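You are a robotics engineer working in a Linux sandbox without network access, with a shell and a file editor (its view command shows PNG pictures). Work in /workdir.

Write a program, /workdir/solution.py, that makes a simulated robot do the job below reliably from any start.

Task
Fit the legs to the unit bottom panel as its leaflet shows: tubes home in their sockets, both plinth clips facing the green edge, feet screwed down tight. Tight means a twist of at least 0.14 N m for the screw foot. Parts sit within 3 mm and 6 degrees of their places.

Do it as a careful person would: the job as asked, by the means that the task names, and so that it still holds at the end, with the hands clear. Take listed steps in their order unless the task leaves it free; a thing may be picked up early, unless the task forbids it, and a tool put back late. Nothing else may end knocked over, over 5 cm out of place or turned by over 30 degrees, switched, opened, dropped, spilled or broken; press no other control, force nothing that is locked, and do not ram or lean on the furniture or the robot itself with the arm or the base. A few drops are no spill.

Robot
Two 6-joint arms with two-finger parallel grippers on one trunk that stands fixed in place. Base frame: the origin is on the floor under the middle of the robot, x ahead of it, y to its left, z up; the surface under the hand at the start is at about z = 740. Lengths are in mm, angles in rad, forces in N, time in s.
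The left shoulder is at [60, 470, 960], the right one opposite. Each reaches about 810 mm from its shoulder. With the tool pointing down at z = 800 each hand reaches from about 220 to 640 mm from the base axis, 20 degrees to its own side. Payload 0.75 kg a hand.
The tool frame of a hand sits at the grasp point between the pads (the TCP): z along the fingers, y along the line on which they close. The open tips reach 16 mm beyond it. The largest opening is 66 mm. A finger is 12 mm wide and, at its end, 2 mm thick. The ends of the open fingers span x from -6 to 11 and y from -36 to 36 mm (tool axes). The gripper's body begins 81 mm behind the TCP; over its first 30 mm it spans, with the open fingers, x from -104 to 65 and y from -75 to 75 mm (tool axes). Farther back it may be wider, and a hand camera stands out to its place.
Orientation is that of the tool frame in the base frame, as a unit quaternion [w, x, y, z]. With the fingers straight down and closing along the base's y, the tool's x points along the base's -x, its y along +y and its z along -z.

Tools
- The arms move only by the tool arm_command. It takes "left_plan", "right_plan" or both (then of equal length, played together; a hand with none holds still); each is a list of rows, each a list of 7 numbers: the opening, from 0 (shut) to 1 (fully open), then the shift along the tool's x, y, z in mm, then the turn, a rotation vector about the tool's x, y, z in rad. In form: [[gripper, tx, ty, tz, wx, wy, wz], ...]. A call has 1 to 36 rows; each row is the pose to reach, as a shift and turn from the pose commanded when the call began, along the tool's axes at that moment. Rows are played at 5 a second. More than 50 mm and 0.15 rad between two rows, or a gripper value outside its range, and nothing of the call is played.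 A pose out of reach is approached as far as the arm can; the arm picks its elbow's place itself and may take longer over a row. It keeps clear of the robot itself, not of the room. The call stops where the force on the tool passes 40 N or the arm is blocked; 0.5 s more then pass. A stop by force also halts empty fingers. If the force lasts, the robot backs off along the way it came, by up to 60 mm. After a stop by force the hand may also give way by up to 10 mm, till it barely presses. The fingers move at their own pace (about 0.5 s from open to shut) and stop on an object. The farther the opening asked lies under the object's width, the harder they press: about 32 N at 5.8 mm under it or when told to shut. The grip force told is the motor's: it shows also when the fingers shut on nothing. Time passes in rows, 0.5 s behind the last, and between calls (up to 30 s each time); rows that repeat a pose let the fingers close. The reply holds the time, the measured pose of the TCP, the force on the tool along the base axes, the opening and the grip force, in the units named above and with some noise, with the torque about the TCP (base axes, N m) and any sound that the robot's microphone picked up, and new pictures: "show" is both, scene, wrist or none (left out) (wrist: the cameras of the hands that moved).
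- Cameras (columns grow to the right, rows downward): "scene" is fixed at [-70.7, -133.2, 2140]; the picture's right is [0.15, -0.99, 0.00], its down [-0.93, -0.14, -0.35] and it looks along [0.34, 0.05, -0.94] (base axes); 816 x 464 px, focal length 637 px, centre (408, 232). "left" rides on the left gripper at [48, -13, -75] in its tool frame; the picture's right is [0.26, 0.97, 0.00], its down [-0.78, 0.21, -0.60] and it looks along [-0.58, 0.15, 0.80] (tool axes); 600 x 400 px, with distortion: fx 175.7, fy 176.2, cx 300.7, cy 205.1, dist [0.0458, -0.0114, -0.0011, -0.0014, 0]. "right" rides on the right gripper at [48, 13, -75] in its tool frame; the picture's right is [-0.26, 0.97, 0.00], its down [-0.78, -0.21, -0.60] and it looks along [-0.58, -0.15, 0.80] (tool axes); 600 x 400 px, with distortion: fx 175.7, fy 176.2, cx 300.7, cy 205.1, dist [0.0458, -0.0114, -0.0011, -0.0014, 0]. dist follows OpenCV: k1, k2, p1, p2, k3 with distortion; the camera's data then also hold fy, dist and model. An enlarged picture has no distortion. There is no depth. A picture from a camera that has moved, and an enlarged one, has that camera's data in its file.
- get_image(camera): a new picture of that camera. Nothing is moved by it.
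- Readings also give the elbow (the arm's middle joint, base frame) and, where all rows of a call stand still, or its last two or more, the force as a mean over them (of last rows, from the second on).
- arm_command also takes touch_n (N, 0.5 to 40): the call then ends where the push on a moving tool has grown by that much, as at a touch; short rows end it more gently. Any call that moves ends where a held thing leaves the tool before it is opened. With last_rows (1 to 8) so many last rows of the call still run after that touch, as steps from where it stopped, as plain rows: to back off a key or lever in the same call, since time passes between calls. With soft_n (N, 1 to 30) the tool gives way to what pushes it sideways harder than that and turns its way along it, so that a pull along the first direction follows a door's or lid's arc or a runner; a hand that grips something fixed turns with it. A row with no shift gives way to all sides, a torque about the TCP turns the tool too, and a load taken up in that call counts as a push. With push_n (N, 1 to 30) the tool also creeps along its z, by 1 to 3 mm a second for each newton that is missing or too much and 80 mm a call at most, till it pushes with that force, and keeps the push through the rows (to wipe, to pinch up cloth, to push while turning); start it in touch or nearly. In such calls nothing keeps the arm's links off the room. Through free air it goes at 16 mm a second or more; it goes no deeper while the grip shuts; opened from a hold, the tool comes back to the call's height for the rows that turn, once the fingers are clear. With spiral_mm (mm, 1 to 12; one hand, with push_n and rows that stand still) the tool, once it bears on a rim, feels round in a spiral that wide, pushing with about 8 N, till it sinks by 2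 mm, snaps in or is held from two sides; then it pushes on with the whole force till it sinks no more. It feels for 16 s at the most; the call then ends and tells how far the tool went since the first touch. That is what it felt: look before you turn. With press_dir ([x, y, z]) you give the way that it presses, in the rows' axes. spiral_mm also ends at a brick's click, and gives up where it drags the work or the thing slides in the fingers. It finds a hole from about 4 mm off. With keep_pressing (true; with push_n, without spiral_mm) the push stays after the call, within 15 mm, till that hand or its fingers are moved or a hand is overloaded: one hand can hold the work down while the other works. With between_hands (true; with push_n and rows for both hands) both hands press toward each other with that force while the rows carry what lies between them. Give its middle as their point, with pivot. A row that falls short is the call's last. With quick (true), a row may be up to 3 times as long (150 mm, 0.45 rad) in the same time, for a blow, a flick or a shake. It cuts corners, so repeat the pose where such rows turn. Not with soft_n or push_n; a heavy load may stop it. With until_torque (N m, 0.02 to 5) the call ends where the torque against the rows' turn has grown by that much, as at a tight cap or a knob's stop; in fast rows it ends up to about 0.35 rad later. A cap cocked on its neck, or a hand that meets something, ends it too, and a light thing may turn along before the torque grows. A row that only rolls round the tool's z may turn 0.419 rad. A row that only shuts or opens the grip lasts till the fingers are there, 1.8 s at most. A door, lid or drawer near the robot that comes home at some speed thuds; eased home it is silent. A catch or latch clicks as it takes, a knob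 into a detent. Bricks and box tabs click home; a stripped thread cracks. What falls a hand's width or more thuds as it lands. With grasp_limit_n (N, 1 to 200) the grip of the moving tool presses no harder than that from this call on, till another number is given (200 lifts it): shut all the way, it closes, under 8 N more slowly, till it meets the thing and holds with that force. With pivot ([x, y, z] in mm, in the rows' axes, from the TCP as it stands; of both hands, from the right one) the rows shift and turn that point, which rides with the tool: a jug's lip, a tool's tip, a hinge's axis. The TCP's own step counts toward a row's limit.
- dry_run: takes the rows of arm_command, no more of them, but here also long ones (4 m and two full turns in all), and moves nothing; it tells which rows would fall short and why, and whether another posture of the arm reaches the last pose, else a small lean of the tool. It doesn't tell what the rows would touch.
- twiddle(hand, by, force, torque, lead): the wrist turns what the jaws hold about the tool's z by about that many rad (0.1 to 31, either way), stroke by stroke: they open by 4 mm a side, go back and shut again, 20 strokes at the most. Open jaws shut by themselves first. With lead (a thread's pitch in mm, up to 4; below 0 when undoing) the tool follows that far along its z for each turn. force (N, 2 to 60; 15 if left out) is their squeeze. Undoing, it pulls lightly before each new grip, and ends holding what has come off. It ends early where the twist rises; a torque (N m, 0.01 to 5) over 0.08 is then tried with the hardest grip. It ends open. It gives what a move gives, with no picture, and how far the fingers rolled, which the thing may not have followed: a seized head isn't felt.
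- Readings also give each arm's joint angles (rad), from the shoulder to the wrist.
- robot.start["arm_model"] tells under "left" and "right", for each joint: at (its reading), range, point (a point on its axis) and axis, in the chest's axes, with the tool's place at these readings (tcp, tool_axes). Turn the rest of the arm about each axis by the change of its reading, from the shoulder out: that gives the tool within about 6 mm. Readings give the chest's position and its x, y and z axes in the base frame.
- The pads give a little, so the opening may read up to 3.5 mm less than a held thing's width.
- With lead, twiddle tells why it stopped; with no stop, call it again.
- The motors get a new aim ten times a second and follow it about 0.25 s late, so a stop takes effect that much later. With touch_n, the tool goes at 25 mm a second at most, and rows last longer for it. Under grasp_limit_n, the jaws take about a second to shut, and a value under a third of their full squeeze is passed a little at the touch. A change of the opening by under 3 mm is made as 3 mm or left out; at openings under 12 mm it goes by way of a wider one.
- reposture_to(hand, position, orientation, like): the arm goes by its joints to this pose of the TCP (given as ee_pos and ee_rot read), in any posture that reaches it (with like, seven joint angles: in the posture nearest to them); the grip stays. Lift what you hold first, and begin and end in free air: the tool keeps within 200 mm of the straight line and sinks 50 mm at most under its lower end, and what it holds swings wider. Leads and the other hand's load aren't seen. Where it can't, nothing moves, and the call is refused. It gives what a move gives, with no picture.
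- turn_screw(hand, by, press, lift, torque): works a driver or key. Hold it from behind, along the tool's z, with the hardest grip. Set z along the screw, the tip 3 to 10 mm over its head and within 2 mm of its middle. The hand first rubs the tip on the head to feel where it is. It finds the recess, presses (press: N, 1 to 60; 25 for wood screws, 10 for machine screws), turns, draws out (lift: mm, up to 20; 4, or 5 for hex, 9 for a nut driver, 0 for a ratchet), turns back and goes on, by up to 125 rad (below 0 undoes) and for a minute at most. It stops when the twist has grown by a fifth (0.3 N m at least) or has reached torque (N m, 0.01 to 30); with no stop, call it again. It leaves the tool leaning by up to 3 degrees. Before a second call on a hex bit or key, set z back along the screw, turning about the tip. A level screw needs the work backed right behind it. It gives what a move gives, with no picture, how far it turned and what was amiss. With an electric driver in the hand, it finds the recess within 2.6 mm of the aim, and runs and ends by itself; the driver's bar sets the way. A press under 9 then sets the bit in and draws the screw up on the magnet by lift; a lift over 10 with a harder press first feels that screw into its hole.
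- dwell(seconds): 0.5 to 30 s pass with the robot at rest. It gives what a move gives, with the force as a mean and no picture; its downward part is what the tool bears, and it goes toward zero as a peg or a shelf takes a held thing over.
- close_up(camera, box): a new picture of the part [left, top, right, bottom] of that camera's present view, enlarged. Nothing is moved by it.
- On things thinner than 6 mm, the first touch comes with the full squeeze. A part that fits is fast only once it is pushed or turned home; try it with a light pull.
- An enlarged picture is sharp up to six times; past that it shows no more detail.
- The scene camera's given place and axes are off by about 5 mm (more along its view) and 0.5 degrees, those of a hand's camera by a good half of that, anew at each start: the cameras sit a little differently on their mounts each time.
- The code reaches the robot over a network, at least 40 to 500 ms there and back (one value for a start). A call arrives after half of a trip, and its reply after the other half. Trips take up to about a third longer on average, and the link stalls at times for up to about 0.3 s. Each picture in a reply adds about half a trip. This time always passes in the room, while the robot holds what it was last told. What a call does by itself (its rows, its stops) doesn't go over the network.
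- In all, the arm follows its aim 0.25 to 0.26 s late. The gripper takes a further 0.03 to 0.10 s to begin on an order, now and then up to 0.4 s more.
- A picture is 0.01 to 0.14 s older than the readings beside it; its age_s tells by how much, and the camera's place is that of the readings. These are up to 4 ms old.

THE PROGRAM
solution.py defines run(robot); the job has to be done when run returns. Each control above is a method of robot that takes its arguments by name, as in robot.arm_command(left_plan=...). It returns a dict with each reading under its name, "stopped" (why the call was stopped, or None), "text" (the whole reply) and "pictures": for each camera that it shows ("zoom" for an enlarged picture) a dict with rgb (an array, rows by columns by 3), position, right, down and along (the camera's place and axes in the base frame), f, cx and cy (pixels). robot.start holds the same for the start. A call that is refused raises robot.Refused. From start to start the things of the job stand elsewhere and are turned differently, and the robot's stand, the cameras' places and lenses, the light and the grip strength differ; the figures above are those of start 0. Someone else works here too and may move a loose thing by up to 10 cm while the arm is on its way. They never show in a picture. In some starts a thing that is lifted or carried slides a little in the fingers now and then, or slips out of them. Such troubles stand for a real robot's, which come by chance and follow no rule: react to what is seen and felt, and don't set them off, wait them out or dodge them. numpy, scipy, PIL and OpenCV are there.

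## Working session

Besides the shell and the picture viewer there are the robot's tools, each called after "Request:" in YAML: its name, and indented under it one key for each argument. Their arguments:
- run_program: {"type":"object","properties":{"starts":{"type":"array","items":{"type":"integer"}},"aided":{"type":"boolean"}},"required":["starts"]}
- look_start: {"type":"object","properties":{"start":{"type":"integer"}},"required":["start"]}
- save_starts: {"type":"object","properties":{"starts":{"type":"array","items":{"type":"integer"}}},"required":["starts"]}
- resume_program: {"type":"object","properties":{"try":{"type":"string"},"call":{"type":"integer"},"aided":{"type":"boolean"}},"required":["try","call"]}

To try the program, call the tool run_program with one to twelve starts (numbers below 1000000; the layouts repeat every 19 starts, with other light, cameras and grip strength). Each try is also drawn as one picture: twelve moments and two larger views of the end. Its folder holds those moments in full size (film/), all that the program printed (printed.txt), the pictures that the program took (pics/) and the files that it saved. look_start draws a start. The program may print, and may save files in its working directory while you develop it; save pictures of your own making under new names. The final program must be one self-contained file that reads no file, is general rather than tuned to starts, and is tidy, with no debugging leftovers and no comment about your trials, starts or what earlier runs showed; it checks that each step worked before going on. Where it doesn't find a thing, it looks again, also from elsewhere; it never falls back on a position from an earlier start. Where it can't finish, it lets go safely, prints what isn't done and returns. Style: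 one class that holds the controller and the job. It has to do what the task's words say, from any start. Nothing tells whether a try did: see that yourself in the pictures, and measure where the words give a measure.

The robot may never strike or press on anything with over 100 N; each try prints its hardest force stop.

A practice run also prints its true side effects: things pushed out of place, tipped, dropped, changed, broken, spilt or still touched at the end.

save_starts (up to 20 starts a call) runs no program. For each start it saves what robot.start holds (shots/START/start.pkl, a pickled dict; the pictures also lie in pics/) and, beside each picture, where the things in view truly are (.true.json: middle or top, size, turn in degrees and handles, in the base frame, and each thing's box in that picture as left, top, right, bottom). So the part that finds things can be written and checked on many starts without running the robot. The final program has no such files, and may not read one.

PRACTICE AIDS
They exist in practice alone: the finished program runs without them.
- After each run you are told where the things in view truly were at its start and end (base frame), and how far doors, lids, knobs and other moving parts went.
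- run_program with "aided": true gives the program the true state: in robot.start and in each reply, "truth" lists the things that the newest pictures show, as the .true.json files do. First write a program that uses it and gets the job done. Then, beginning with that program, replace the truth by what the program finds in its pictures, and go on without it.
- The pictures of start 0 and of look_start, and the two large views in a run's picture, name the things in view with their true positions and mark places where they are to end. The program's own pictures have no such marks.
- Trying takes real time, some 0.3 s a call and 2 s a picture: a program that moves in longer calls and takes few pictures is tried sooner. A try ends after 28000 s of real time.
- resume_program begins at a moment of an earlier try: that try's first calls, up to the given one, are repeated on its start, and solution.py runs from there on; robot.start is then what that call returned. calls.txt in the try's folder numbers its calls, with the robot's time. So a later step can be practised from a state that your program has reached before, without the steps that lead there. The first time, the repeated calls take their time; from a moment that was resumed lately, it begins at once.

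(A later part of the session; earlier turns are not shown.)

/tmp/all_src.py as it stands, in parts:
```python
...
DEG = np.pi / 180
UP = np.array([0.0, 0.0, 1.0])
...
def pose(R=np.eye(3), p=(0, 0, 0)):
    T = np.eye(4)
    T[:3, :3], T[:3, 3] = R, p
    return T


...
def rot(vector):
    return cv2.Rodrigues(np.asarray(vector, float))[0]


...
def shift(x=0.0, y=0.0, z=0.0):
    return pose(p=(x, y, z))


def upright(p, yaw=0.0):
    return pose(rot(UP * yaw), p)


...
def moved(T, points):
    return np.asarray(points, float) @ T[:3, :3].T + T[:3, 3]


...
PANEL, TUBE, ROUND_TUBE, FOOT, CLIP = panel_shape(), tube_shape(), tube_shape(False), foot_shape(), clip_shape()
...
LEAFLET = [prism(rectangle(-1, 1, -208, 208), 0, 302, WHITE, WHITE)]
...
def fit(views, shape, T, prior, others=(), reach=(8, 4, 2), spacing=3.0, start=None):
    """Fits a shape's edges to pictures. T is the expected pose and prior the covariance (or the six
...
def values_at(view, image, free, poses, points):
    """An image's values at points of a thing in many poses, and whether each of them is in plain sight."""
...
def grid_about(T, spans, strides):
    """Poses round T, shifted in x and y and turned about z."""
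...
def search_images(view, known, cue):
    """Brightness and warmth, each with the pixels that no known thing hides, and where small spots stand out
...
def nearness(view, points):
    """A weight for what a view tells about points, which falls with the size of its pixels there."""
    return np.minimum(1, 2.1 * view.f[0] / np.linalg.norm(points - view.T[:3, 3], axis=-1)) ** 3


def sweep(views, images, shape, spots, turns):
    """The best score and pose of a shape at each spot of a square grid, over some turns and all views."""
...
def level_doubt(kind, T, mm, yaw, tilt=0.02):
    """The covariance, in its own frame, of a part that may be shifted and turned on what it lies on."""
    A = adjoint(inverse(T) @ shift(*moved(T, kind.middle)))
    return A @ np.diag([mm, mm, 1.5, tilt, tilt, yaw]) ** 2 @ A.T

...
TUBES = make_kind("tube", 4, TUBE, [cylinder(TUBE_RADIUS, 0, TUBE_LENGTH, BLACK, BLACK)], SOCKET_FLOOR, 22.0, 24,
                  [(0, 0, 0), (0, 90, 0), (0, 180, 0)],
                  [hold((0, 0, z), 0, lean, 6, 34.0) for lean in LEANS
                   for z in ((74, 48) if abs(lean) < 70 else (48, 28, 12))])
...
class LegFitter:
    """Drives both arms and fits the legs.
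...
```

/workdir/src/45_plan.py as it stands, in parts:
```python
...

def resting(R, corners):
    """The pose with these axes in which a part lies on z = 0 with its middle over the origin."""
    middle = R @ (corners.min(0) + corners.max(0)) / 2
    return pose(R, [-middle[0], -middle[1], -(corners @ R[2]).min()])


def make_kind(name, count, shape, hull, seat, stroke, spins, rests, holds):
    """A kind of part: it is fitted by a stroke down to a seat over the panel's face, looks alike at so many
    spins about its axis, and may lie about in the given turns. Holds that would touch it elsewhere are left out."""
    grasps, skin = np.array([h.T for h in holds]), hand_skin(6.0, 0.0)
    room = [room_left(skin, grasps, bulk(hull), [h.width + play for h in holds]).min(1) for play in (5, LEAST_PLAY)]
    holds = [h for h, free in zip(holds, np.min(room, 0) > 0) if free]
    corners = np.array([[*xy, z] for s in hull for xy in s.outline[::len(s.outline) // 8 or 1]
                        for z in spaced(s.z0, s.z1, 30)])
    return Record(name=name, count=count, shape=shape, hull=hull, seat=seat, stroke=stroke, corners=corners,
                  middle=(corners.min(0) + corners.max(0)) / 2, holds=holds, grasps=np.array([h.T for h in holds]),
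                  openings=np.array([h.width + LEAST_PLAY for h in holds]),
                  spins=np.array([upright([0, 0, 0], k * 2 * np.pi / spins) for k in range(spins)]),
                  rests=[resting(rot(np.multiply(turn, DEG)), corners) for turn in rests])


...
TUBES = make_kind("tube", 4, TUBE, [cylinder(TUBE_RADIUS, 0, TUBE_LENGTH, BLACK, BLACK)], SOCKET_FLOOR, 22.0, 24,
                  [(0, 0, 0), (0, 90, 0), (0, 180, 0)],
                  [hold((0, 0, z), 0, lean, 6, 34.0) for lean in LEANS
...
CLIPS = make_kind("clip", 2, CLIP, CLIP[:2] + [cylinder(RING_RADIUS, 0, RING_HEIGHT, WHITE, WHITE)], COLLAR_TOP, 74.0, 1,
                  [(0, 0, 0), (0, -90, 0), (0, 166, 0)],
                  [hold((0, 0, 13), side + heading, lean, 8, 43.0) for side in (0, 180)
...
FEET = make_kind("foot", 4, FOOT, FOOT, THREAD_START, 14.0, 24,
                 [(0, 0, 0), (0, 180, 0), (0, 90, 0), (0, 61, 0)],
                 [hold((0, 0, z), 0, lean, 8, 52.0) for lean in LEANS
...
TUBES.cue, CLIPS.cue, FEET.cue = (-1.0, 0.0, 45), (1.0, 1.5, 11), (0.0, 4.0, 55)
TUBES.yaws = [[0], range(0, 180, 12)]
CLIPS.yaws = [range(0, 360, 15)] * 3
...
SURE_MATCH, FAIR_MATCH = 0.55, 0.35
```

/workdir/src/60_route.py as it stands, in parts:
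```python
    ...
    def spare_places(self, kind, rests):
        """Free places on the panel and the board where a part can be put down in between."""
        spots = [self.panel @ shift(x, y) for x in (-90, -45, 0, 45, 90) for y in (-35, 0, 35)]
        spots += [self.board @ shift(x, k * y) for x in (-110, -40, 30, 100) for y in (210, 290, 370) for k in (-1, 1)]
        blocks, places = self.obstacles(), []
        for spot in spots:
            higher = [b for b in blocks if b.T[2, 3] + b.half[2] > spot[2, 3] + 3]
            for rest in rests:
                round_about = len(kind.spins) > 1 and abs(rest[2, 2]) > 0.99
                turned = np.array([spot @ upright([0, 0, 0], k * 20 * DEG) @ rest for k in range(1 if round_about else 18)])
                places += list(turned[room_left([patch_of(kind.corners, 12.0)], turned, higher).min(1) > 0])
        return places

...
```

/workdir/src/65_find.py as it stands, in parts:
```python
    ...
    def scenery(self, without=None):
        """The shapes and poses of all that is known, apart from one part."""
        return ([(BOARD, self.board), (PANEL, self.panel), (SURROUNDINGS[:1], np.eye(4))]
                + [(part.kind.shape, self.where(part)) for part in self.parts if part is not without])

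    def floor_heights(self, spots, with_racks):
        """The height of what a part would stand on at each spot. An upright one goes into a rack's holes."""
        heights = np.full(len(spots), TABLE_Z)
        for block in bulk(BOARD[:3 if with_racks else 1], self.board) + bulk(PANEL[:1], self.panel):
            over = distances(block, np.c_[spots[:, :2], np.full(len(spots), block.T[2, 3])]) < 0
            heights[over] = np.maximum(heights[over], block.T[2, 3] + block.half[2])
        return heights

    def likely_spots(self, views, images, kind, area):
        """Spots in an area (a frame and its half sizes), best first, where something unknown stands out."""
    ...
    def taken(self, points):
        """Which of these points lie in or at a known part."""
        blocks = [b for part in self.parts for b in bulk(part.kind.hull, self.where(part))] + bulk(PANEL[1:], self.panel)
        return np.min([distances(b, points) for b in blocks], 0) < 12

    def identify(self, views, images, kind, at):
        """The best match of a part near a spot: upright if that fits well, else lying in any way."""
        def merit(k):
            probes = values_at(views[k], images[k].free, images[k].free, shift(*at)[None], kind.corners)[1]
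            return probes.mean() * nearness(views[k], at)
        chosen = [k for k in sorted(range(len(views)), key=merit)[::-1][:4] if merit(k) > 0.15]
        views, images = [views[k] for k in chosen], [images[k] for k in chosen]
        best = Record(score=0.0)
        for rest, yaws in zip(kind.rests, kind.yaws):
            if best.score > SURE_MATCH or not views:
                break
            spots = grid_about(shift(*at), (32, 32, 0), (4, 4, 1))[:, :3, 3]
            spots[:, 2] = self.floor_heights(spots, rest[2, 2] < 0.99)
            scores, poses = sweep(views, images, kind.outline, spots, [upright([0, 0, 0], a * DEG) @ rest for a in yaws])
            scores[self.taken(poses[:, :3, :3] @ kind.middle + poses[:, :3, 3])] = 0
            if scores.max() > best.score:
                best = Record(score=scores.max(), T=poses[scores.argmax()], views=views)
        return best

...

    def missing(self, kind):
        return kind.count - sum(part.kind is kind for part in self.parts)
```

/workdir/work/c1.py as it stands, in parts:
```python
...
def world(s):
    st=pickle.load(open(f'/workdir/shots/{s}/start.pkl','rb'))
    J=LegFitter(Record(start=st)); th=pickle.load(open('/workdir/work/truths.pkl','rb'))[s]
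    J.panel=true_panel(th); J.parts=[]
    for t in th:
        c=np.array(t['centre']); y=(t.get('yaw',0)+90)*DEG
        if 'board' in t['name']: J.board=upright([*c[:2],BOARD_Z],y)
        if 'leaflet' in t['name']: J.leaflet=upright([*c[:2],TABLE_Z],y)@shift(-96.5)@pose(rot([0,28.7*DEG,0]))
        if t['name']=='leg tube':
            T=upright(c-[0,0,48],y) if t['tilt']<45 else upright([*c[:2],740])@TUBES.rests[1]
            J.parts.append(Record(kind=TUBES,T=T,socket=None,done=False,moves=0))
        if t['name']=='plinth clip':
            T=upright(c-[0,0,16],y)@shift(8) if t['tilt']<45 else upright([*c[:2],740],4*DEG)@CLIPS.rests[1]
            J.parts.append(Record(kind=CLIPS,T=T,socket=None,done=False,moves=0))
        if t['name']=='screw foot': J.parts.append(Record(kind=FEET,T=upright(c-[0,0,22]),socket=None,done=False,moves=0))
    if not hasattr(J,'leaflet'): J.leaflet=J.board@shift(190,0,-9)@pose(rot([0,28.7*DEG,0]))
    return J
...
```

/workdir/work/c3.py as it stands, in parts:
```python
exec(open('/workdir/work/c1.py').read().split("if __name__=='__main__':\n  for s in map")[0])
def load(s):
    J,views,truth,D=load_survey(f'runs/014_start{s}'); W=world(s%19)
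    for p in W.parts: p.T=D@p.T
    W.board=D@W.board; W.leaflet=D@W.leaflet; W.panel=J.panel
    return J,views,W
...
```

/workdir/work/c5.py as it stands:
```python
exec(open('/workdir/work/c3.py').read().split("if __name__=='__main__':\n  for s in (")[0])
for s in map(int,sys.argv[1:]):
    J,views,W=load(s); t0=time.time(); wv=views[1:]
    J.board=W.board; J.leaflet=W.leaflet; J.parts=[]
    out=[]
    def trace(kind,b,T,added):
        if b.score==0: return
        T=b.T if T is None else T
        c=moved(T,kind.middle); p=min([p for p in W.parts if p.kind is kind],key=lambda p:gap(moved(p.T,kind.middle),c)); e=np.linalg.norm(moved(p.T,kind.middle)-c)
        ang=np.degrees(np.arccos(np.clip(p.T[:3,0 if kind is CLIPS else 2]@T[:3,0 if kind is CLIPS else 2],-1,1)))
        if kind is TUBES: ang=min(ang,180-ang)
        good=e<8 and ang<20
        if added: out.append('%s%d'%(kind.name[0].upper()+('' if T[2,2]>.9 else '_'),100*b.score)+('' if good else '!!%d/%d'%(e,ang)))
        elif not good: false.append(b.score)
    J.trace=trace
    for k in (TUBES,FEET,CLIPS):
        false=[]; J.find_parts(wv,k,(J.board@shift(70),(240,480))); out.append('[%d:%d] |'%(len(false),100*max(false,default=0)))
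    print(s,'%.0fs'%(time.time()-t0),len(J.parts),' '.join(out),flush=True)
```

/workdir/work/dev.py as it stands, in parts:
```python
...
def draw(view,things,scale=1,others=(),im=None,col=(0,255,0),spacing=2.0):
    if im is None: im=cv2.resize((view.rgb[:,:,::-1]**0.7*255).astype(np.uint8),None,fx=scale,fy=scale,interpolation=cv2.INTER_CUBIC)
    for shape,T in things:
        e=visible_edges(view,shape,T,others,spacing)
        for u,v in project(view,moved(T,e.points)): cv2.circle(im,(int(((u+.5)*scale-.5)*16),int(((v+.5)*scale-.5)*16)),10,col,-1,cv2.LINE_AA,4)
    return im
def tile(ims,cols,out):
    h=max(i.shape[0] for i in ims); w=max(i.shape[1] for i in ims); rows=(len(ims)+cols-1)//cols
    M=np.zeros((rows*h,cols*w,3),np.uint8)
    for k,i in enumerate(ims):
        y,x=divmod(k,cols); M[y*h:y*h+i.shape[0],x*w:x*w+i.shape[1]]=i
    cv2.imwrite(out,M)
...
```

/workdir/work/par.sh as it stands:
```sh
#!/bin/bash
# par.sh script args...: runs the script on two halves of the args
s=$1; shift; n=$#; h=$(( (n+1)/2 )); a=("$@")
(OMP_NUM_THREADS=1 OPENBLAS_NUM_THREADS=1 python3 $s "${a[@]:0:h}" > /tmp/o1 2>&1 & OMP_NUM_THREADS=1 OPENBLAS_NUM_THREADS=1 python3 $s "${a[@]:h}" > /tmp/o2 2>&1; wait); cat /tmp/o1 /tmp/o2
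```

View /workdir/work/a.png

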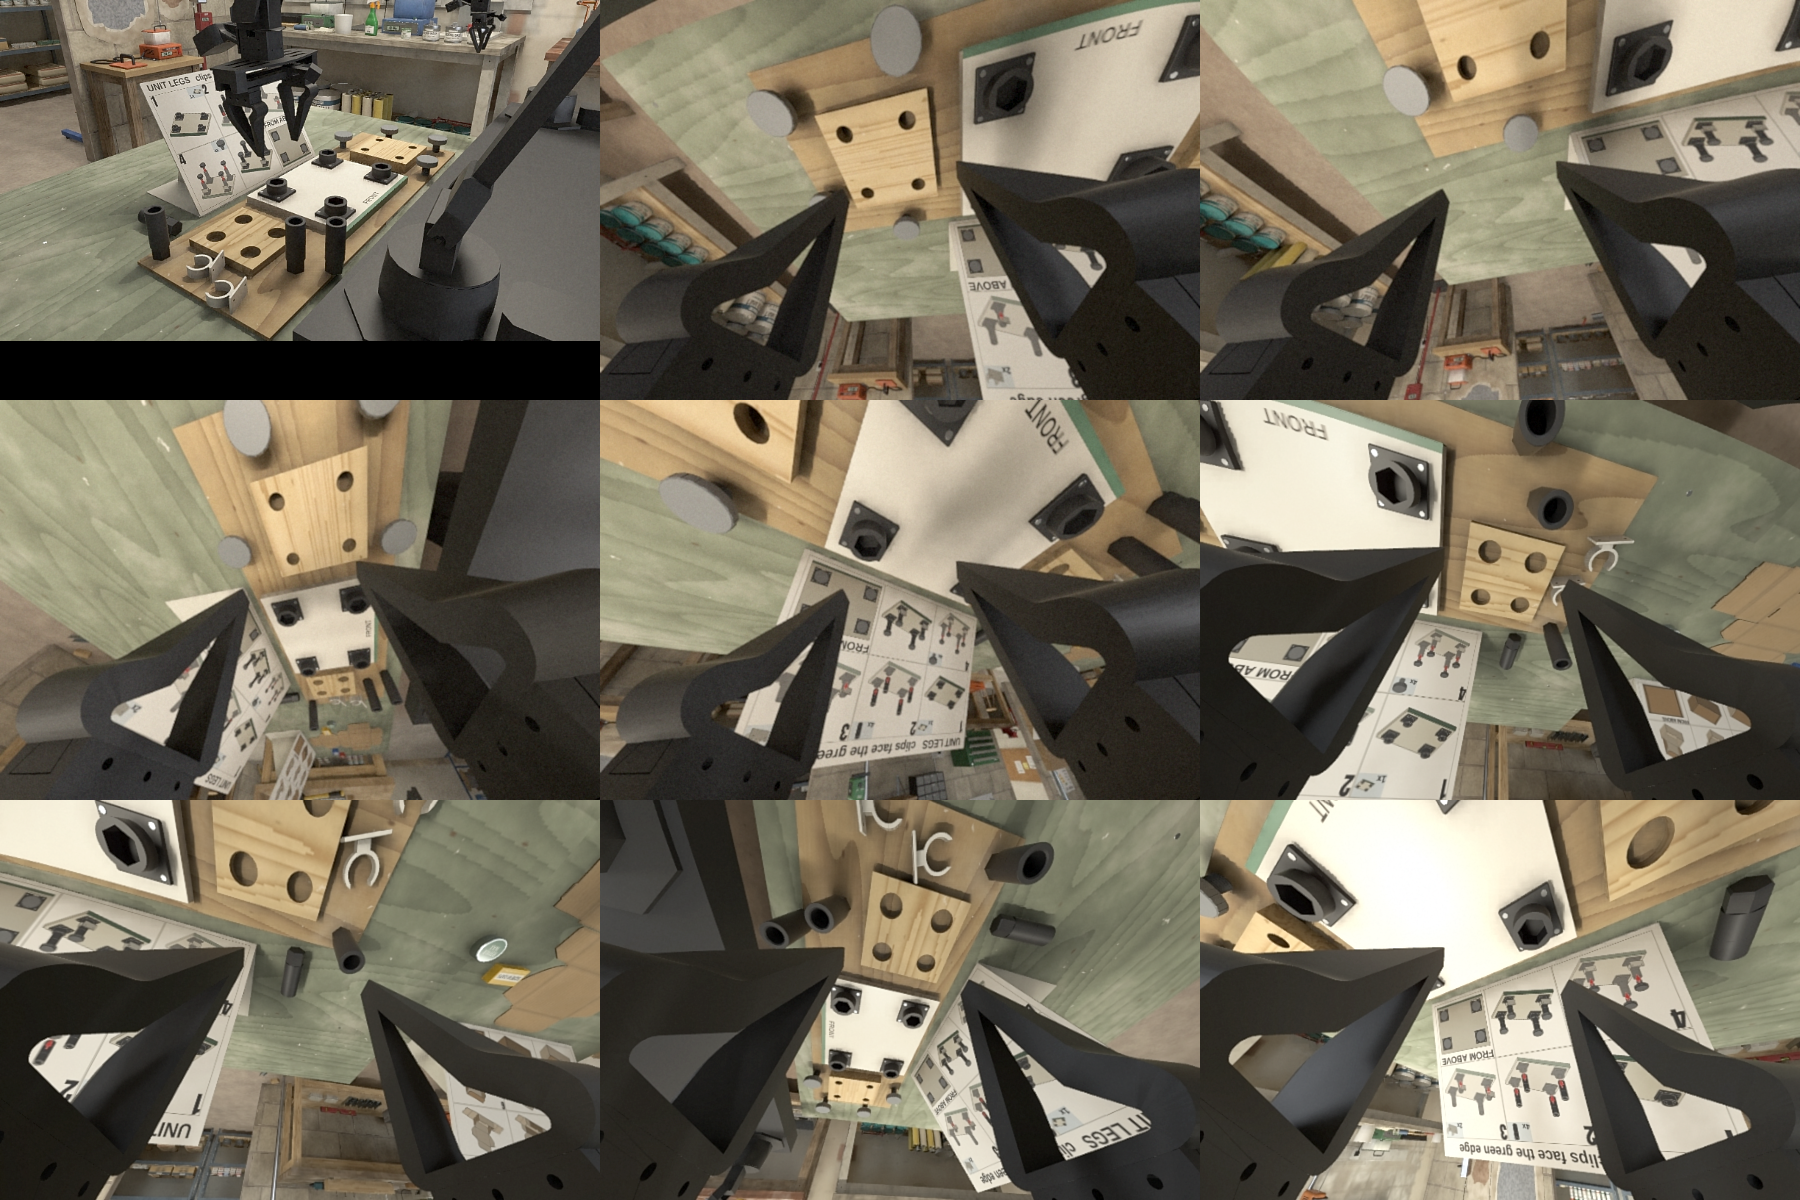

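```bash
cd /workdir && python3 - <<'EOF'
p='src/65_find.py'
s=open(p).read()
a=s.index("    def identify(")
b=s.index("    def missing(")
new='''    def identify(self, views, images, kind, at, rest):
        """The best match near a spot of a part that rests in a given way."""
        def merit(k):
            probes = values_at(views[k], images[k].free, images[k].free, shift(*at)[None], kind.corners)[1]
            return probes.mean() * nearness(views[k], at)
        chosen = [k for k in sorted(range(len(views)), key=merit)[::-1][:4] if merit(k) > 0.15]
        if not chosen:
            return Record(score=0.0)
        views, images = [views[k] for k in chosen], [images[k] for k in chosen]
        spots = grid_about(shift(*at), (32, 32, 0), (4, 4, 1))[:, :3, 3]
        spots[:, 2] = self.floor_heights(spots, rest.T[2, 2] < 0.99)
        scores, poses = sweep(views, images, kind.outline, spots, [upright([0, 0, 0], a) @ rest.T for a in rest.yaws])
        scores[self.taken(poses[:, :3, :3] @ kind.middle + poses[:, :3, 3])] = 0
        return Record(score=scores.max() - rest.rarity, T=poses[scores.argmax()], views=views)

    def find_parts(self, views, kind, area):
        """Looks in an area for the parts of a kind that are missing: upright ones first, and sure matches first."""
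        def add(matches, least):
            for match in sorted(matches, key=lambda m: -m.score):
                if match.score > least and self.missing(kind) and not self.taken(moved(match.T, kind.middle)):
                    T = fit(match.views, kind.outline, match.T, level_doubt(kind, match.T, 4.0, 0.15), self.scenery(), (4, 2)).T
                    self.parts.append(Record(kind=kind, T=T, socket=None, done=False, moves=0))
                    self.trace(kind, match, T, True)
        known = [(PANEL[1:], self.panel), (LEAFLET, self.leaflet)] + self.scenery()[3:]
        images, matches = [search_images(view, known, kind.cue) for view in views], []
        spots = self.likely_spots(views, images, kind, area)[:20]
        for rest in kind.rests:
            if self.missing(kind):
                matches += [self.identify(views, images, kind, at, rest) for at in spots if not self.taken(at + 15 * UP)]
                add(matches, SURE_MATCH)
        add(matches, FAIR_MATCH)
        for m in matches: self.trace(kind, m, None, False)

'''
open(p,'w').write(s[:a]+new+s[b:])
p='src/45_plan.py'
s=open(p).read()
s=s.replace('''def resting(R, corners):
    """The pose with these axes in which a part lies on z = 0 with its middle over the origin."""
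    middle = R @ (corners.min(0) + corners.max(0)) / 2
    return pose(R, [-middle[0], -middle[1], -(corners @ R[2]).min()])
''','''def resting(corners, tilt, period, rarity):
    """A way to lie: the pose on z = 0 with the middle over the origin, the turns about the upright
    that look different, and how much better than usual such a match has to be."""
    R = rot([0, tilt * DEG, 0])
    middle = R @ (corners.min(0) + corners.max(0)) / 2
    return Record(T=pose(R, [-middle[0], -middle[1], -(corners @ R[2]).min()]), rarity=rarity,
                  yaws=np.arange(0, period, 15) * DEG)
''')
s=s.replace("rests=[resting(rot(np.multiply(turn, DEG)), corners) for turn in rests])","rests=[resting(corners, *rest) for rest in rests])")
s=s.replace("[(0, 0, 0), (0, 90, 0), (0, 180, 0)],","[(0, 1, 0.0), (90, 180, 0.05)],")
s=s.replace("[(0, 0, 0), (0, -90, 0), (0, 166, 0)],","[(0, 360, 0.0), (-90, 360, 0.05), (166, 360, 0.12)],")
s=s.replace("[(0, 0, 0), (0, 180, 0), (0, 90, 0), (0, 61, 0)],","[(0, 1, 0.0), (180, 1, 0.08), (90, 360, 0.12), (61, 360, 0.12)],")
s=s[:s.index("TUBES.yaws")]+"SURE_MATCH, FAIR_MATCH = 0.45, 0.3\n"
open(p,'w').write(s)
p='src/60_route.py'
s=open(p).read()
s=s.replace("for rest in rests:\n","for rest in (rest.T for rest in rests):\n")
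open(p,'w').write(s)
p='work/c1.py'
s=open(p).read()
s=s.replace("rests[1]","rests[1].T")
open(p,'w').write(s)
EOF
work/par.sh work/c5.py $(seq 19 30)
```

```text
19 11s 10 T72 T68 T68 T66 [13:29] | F70 F53 F52 F51 [15:23] | C65 C51 [15:27] |
20 27s 10 T74 T66 T47 T_50!!10/1 [31:48] | F63 F57 F51 F41 [63:27] | C64 C61 [14:17] |
21 22s 10 T73 T69 T65 T62 [15:29] | F70 F53 F49 F42 [64:27] | C57 C55 [13:23] |
22 12s 10 T74 T71 T66 T63 [15:27] | F67 F64 F61 F46 [11:19] | C50 C47 [15:19] |
23 12s 10 T75 T68 T64 T62 [15:40] | F69 F62 F62 F51 [14:17] | C64 C50 [12:21] |
24 28s 10 T70 T64 T60 T_44 [31:37] | F60 F57 F56 F44 [66:30] | C66 C57 [14:22] |
25 11s 10 T72 T70 T65 T62!!12/0 [17:62] | F70 F67 F56 F55 [14:27] | C61 C59 [13:20] |
26 16s 10 T70 T68 T_58 T_56 [33:44] | F67 F66 F65 F63 [13:21] | C58 C46 [13:22] |
27 20s 10 T77 T65 T63 T_55 [32:50] | F68 F67 F54 F48 [12:18] | C63 C54 [12:18] |
28 22s 10 T71 T68 T60 T_56 [31:47] | F62 F59 F54 F54 [12:19] | C49 C47 [14:21] |
29 17s 10 T67 T66 T63 T56 [16:33] | F66 F59 F55 F55 [12:21] | C52 C50 [13:21] |
30 17s 10 T77 T60 T60 T45 [13:73] | F69 F65 F57 F50 [12:17] | C57 C57 [13:19] |
```

```bash
cd /workdir && cat > work/c8.py <<'EOF'
exec(open('/workdir/work/c3.py').read().split("if __name__=='__main__':\n  for s in (")[0])
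ims=[]
for s in map(int,sys.argv[1:]):
    J,views,W=load(s); wv=views[1:]
    J.board=W.board; J.leaflet=W.leaflet; J.parts=[]
    def trace(kind,b,T,added):
        if b.score>.4: print(s,added,round(b.score,2),moved(b.T,kind.middle),None if T is None else moved(T,kind.middle))
    J.trace=trace
    J.find_parts(wv,TUBES,(J.board@shift(70),(240,480)))
    print([moved(p.T,TUBES.middle).round() for p in W.parts if p.kind is TUBES])
    for i in (4,5,6):
        im=draw(wv[i],[(ROUND_TUBE,p.T) for p in J.parts]); im=draw(wv[i],[(ROUND_TUBE,p.T) for p in W.parts if p.kind is TUBES],im=im,col=(0,0,255)); ims.append(im)
tile(ims,3,'work/a.png')
EOF
python3 work/c8.py 25 30
```

```text
25 True 0.73 [564.09 254.01 797.  ] [563.52 255.06 795.41]
25 True 0.71 [616.09 338.01 797.  ] [617.23 337.59 796.58]
25 True 0.65 [440.09 410.01 797.  ] [439.89 411.92 797.07]
25 True 0.62 [340.09 414.01 788.  ] [340.97 413.59 788.21]
25 False 0.71 [616.09 338.01 797.  ] None
25 False 0.65 [440.09 410.01 797.  ] None
25 False 0.73 [564.09 254.01 797.  ] None
25 False 0.62 [340.09 414.01 788.  ] None
25 False 0.61 [340.09 414.01 788.  ] None
[array([567., 254., 797.]), array([621., 336., 797.]), array([445., 411., 797.]), array([348., 408., 797.])]
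30 True 0.78 [642.61 288.6  797.  ] [641.68 287.79 797.93]
30 True 0.6 [427.9  372.36 797.  ] [427.54 371.16 796.01]
30 True 0.6 [535.32 326.41 797.  ] [535.43 324.4  796.66]
30 True 0.46 [360.46 365.61 797.  ] [359.11 363.36 796.17]
30 False 0.78 [642.61 288.6  797.  ] None
30 False 0.6 [535.32 326.41 797.  ] None
30 False 0.73 [646.74 287.9  788.  ] None
30 False 0.6 [427.9  372.36 797.  ] None
30 False 0.46 [360.46 365.61 797.  ] None
30 False 0.55 [428.59 372.21 797.  ] None
[array([536., 325., 797.]), array([642., 288., 797.]), array([359., 364., 797.]), array([428., 371., 797.])]
```

View /workdir/work/a.png

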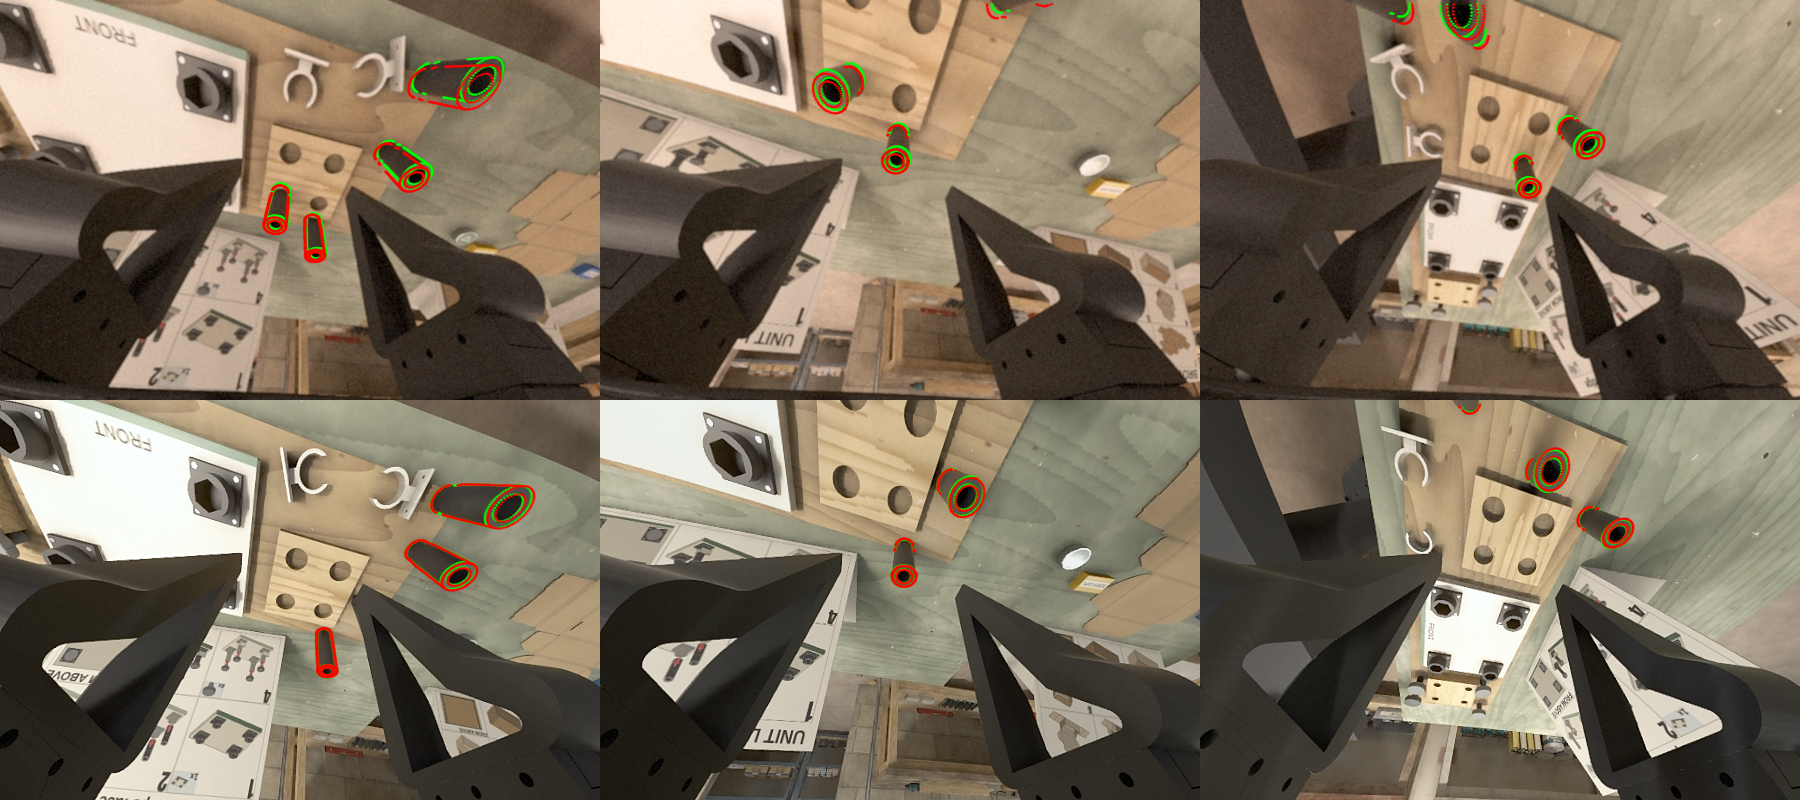

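```bash
cd /workdir && sed -i 's/block.T\[2, 3\])\]) < 0$/block.T[2, 3])]) < 12/' src/65_find.py && grep -n "< 12" src/65_find.py; for f in work/e6.py work/e7.py work/e9.py; do echo "## $f"; cat $f; done; ls runs; tail -n 32 runs/013*/log.txt | cut -c1-260; python3 - <<'EOF'
exec(open('/workdir/work/dev.py').read())
st=pickle.load(open('/workdir/shots/0/start.pkl','rb')); J=LegFitter(Record(start=st)); print(J.arms[0].limits.T/DEG, J.arms[1].limits.T/DEG); print(st.keys())
EOF
```

```text
13:            over = distances(block, np.c_[spots[:, :2], np.full(len(spots), block.T[2, 3])]) < 12
35:        return np.min([distances(b, points) for b in blocks], 0) < 12
## work/e6.py
def experiment(rb):
    J,ex=rb.restore('/workdir/runs/009_start14/mark_hover.pkl'); L,R=J.arms; rep=mk(rb,J); G=ex['G']; yaw=ex['yaw']; S0=moved(J.panel,[*SOCKETS[0],0])
    def goal(z): return J.panel@upright([*SOCKETS[0],z],yaw)@inverse(G)
    J.line(L,goal(6),30,free=False); rep('in',L,goal(8),G[:3,3])
    J.note(rb.arm_command(left_plan=[[0,0,0,0,0,0,0]]*10,push_n=25,press_dir=(-G[:3,2]).tolist())); rep('push',L,goal(8),G[:3,3]); extra(J)
    J.picture(L); tr(rb,'leg tube',S0)
    J.note(rb.arm_command(left_plan=[[0,0,0,0,0,0,0]]*2)); rep('after',L,goal(8),G[:3,3])
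    for k in range(4):
        J.note(rb.arm_command(left_plan=[[0,*(G[:3,2]*10),0,0,0]]*2)); rep('pull',L,goal(8),G[:3,3])
        J.picture(L); tr(rb,'leg tube',S0)
        if (J.tool(L)@G)[2,3]>767+16: break
    L.way=np.array([0,-1,-1,0,1,0.]); L.sent=chain(L,L.q-J.trailing(L,L.q))[0]
    J.line(L,goal(6),30,free=False); rep('in',L,goal(8),G[:3,3])
    J.play(L,[L.sent],grip=0.8); J.line(L,goal(100),100); J.fitted=[0]; J.sight_panel([J.picture(L)]); tr(rb,'leg tube',S0)
    clip=upright([284.3+6,311+3,749],-38*DEG)
    T=pose(attitude(-58*DEG,0),clip[:3,3]+[0,0,200]); J.take_posture(L,T)
    T=shift(z=-140)@T; J.line(L,T,grip=1.0)
    clip=locate(J,L,CLIP,clip,[5,5,1.5,.01,.01,.05])
    T=clip@pose(attitude(-20*DEG,0),[0,0,19]); J.line(L,T,60); rep('down',L,T); J.settle(L,T,1.0,1.0); rep('down',L,T)
    G=inverse(J.tool(L))@clip; J.picture(L)
    J.play(L,[L.sent],grip=0.0); rep('shut',L,T)
    J.line(L,shift(z=170)@T,100)
    def goal(z): return J.panel@upright([*SOCKETS[0],z])@inverse(G)
    q0=L.q; q1=J.motor_angles(L,goal(140)); J.follow(L,[q0+(q1-q0)*s for s in np.linspace(0,1,30)[1:]])
    J.line(L,goal(116),100); rep('over',L,goal(116))
    G=see(J,L,CLIP,G,[3,3,3,.05,.05,.1]); tr(rb,'plinth clip',S0)
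    rb.mark('clip',G=G)
## work/e7.py
def experiment(rb):
    J,ex=rb.restore('/workdir/runs/010_start14/mark_clip.pkl'); L,R=J.arms; rep=mk(rb,J); G=ex['G']; S0=moved(J.panel,[*SOCKETS[0],0])
    tube=J.panel@shift(*SOCKETS[0],8)
    G,tube=see2(J,L,CLIP,G,[1,1,1,.02,.02,.03],tube)
    def goal(z): return upright([*moved(tube,[0,0,96])[:2],767+z],bearing(J.panel[:3,0]))@inverse(G)
    J.line(L,goal(109),50); J.settle(L,goal(108),0.6,point=G[:3,3],tries=3); rep('hover',L,goal(108),G[:3,3])
    G,tube=see2(J,L,CLIP,G,[1,1,1,.02,.02,.03],tube)
    for z in (102,96,85,60,35,30,26):
        if not J.line(L,goal(z),40,free=False): break
        rep('z %d'%z,L,goal(z),G[:3,3])
    J.picture(L); tr(rb,'plinth clip',S0); tr(rb,'leg tube',S0)
    J.play(L,[L.sent],grip=0.85); J.line(L,goal(150),100); J.picture(L); tr(rb,'plinth clip',S0); tr(rb,'leg tube',S0)
    swing(J,L,pose(attitude(0,0),[300,470,1020]))
    foot=upright([488+6,-141+3,749]); hd=40*DEG
    T=pose(attitude(hd,0),foot[:3,3]+[0,0,190]); swing(J,R,T); J.line(R,shift(z=-100)@T); J.sight_panel([J.picture(R)])
    foot=locate(J,R,FOOT,foot,[5,5,1.5,.01,.01,1e-4])
    T=pose(attitude(hd,0),foot[:3,3]+[0,0,42]); J.line(R,T,60); J.settle(R,T,1.0,1.0); rep('down',R,T)
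    G=inverse(J.tool(R))@foot; J.picture(R)
    J.play(R,[R.sent],grip=0.0); rep('shut',R,T)
    J.line(R,shift(z=150)@T,100)
    T=pose(attitude(66*DEG,0),S0+[0,0,104+42+30]); J.line(R,T); J.line(R,shift(z=-18)@T); rep('over',R)
    G,tube=see2(J,R,FOOT,G,[3,3,3,.05,.05,1e-4],tube); tr(rb,'screw foot',S0)
    rb.mark('foot',G=G,tube=tube)
## work/e9.py
def experiment(rb):
    J,ex=rb.restore('/workdir/runs/012_start14/mark_in.pkl'); L,R=J.arms; rep=mk(rb,J); G=ex['G']; S0=moved(J.panel,[*SOCKETS[0],0])
    def roll(angle,grip,per=0.41,**o):
        n=int(abs(angle)/per)+1; q0=R.q[5]
        J.note(rb.arm_command(right_plan=[[grip,0,0,0,0,0,0]]+[[grip,0,0,0,0,0,angle*(k+1)/n] for k in range(n)],**o))
        R.sent=chain(R,R.q)[0] if J.reply['stopped'] else R.sent@pose(rot(UP*angle)); R.grip=grip
        return not J.reply['stopped']
    z=90
    J.play(R,[R.sent],grip=1.0)
    J.line(R,pose(attitude(66*DEG,0),S0+[0,0,z+40]),50); roll(-2.5,1.0)
    for k in range(9):
        ok=roll(2.5,0.0,0.3,until_torque=0.25); rep('turn',R,None)
        ok=ok and roll(2.5,0.0,0.3,until_torque=0.25); rep('turn',R,None); log('  q6',R.q[5])
        J.picture(R); tr(rb,'screw foot',S0); tr(rb,'leg tube',S0)
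        rb.mark('s%d'%k,G=G)
        if not ok: break
        roll(-2.5,1.0); z-=2.4
        J.line(R,pose(attitude(66*DEG,0),S0+[0,0,z+40]),50); roll(-2.5,1.0)
    for k in range(14):
        ok=roll(0.05,0.0); log('  q6 %.3f lag %.3f'%(R.q[5],R.q[5]-angles_for(R,R.sent)[0][5]),R.torque*100); extra(J) if 'crack' in J.reply['text'] else 0
        if k%2: J.picture(R); tr(rb,'screw foot',S0); tr(rb,'leg tube',S0); tr(rb,'unit bottom panel',S0)
002_start1
003_start0
003_start2
004_start0
004_start2
004_start6
005_start2
006_start0
007_start14
008_start14
009_start14
010_start14
011_start14
012_start14
013_start14
014_start19
014_start20
014_start21
014_start22
014_start23
014_start24
014_start25
014_start26
014_start27
014_start28
014_start29
014_start30
   truth leg tube [266.0, 0.0, 823.0] 57.0 1
   truth unit bottom panel [371.0, 75.0, 773.0] 0.0 0
  q6 -1.932 lag -0.036 [ 2.  5. 82.]
  q6 -1.885 lag -0.039 [-39.   7.  87.]
   truth screw foot [266.0, 0.0, 867.0] 3.0 0
   truth leg tube [266.0, 0.0, 823.0] 54.0 0
   truth unit bottom panel [371.0, 75.0, 773.0] 0.0 0
  q6 -1.834 lag -0.038 [ 7.  1. 96.]
  q6 -1.792 lag -0.046 [ -2.  11. 106.]
   truth screw foot [266.0, 0.0, 867.0] 2.0 0
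   truth leg tube [266.0, 0.0, 823.0] 54.0 0
   truth unit bottom panel [371.0, 75.0, 773.0] 0.0 0
  q6 -1.742 lag -0.046 [ -7.  16. 106.]
  q6 -1.681 lag -0.035 [ 5.  4. 74.]
   truth screw foot [266.0, 0.0, 867.0] 3.0 0
   truth leg tube [266.0, 0.0, 823.0] 55.0 0
   truth unit bottom panel [371.0, 75.0, 773.0] 0.0 0
  q6 -1.630 lag -0.034 [ 2.  5. 70.]
  q6 -1.585 lag -0.039 [ 8.  6. 75.]
   truth screw foot [266.0, 0.0, 867.0] 3.0 0
   truth leg tube [266.0, 0.0, 823.0] 54.0 0
   truth unit bottom panel [371.0, 75.0, 773.0] 0.0 0
  q6 -1.538 lag -0.042 [10.  6. 88.]
  q6 -1.487 lag -0.041 [ 10.  12. 112.]
   truth screw foot [265.0, 1.0, 867.0] 2.0 0
   truth leg tube [265.0, 1.0, 823.0] 53.0 0
   truth unit bottom panel [370.0, 75.0, 773.0] 0.0 0
  q6 -1.419 lag -0.023 [ 5. -2. 44.]
  q6 -1.374 lag -0.028 [-10.  -3.  60.]
   truth screw foot [264.0, 3.0, 867.0] 4.0 1
   truth leg tube [264.0, 2.0, 823.0] 55.0 1
   truth unit bottom panel [370.0, 76.0, 773.0] 0.0 0
[[-175. -104.    2. -175. -105. -175.]
 [ 175.   70.  178.  175.  126.  175.]] [[-175. -104.    2. -175. -105. -175.]
 [ 175.   70.  178.  175.  126.  175.]]
dict_keys(['stopped', 'text', 'time_s', 'left_ee_pos', 'left_ee_rot', 'left_force', 'left_wrist_torque', 'left_opening', 'left_finger_force', 'left_joint angles', 'left_elbow', 'right_ee_pos', 'right_ee_rot', 'right_force', 'right_wrist_torque', 'right_opening', 'right_finger_force', 'right_joint angles', 'right_elbow', 'chest position', 'chest axes', 'pictures', 'arm_model'])
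```

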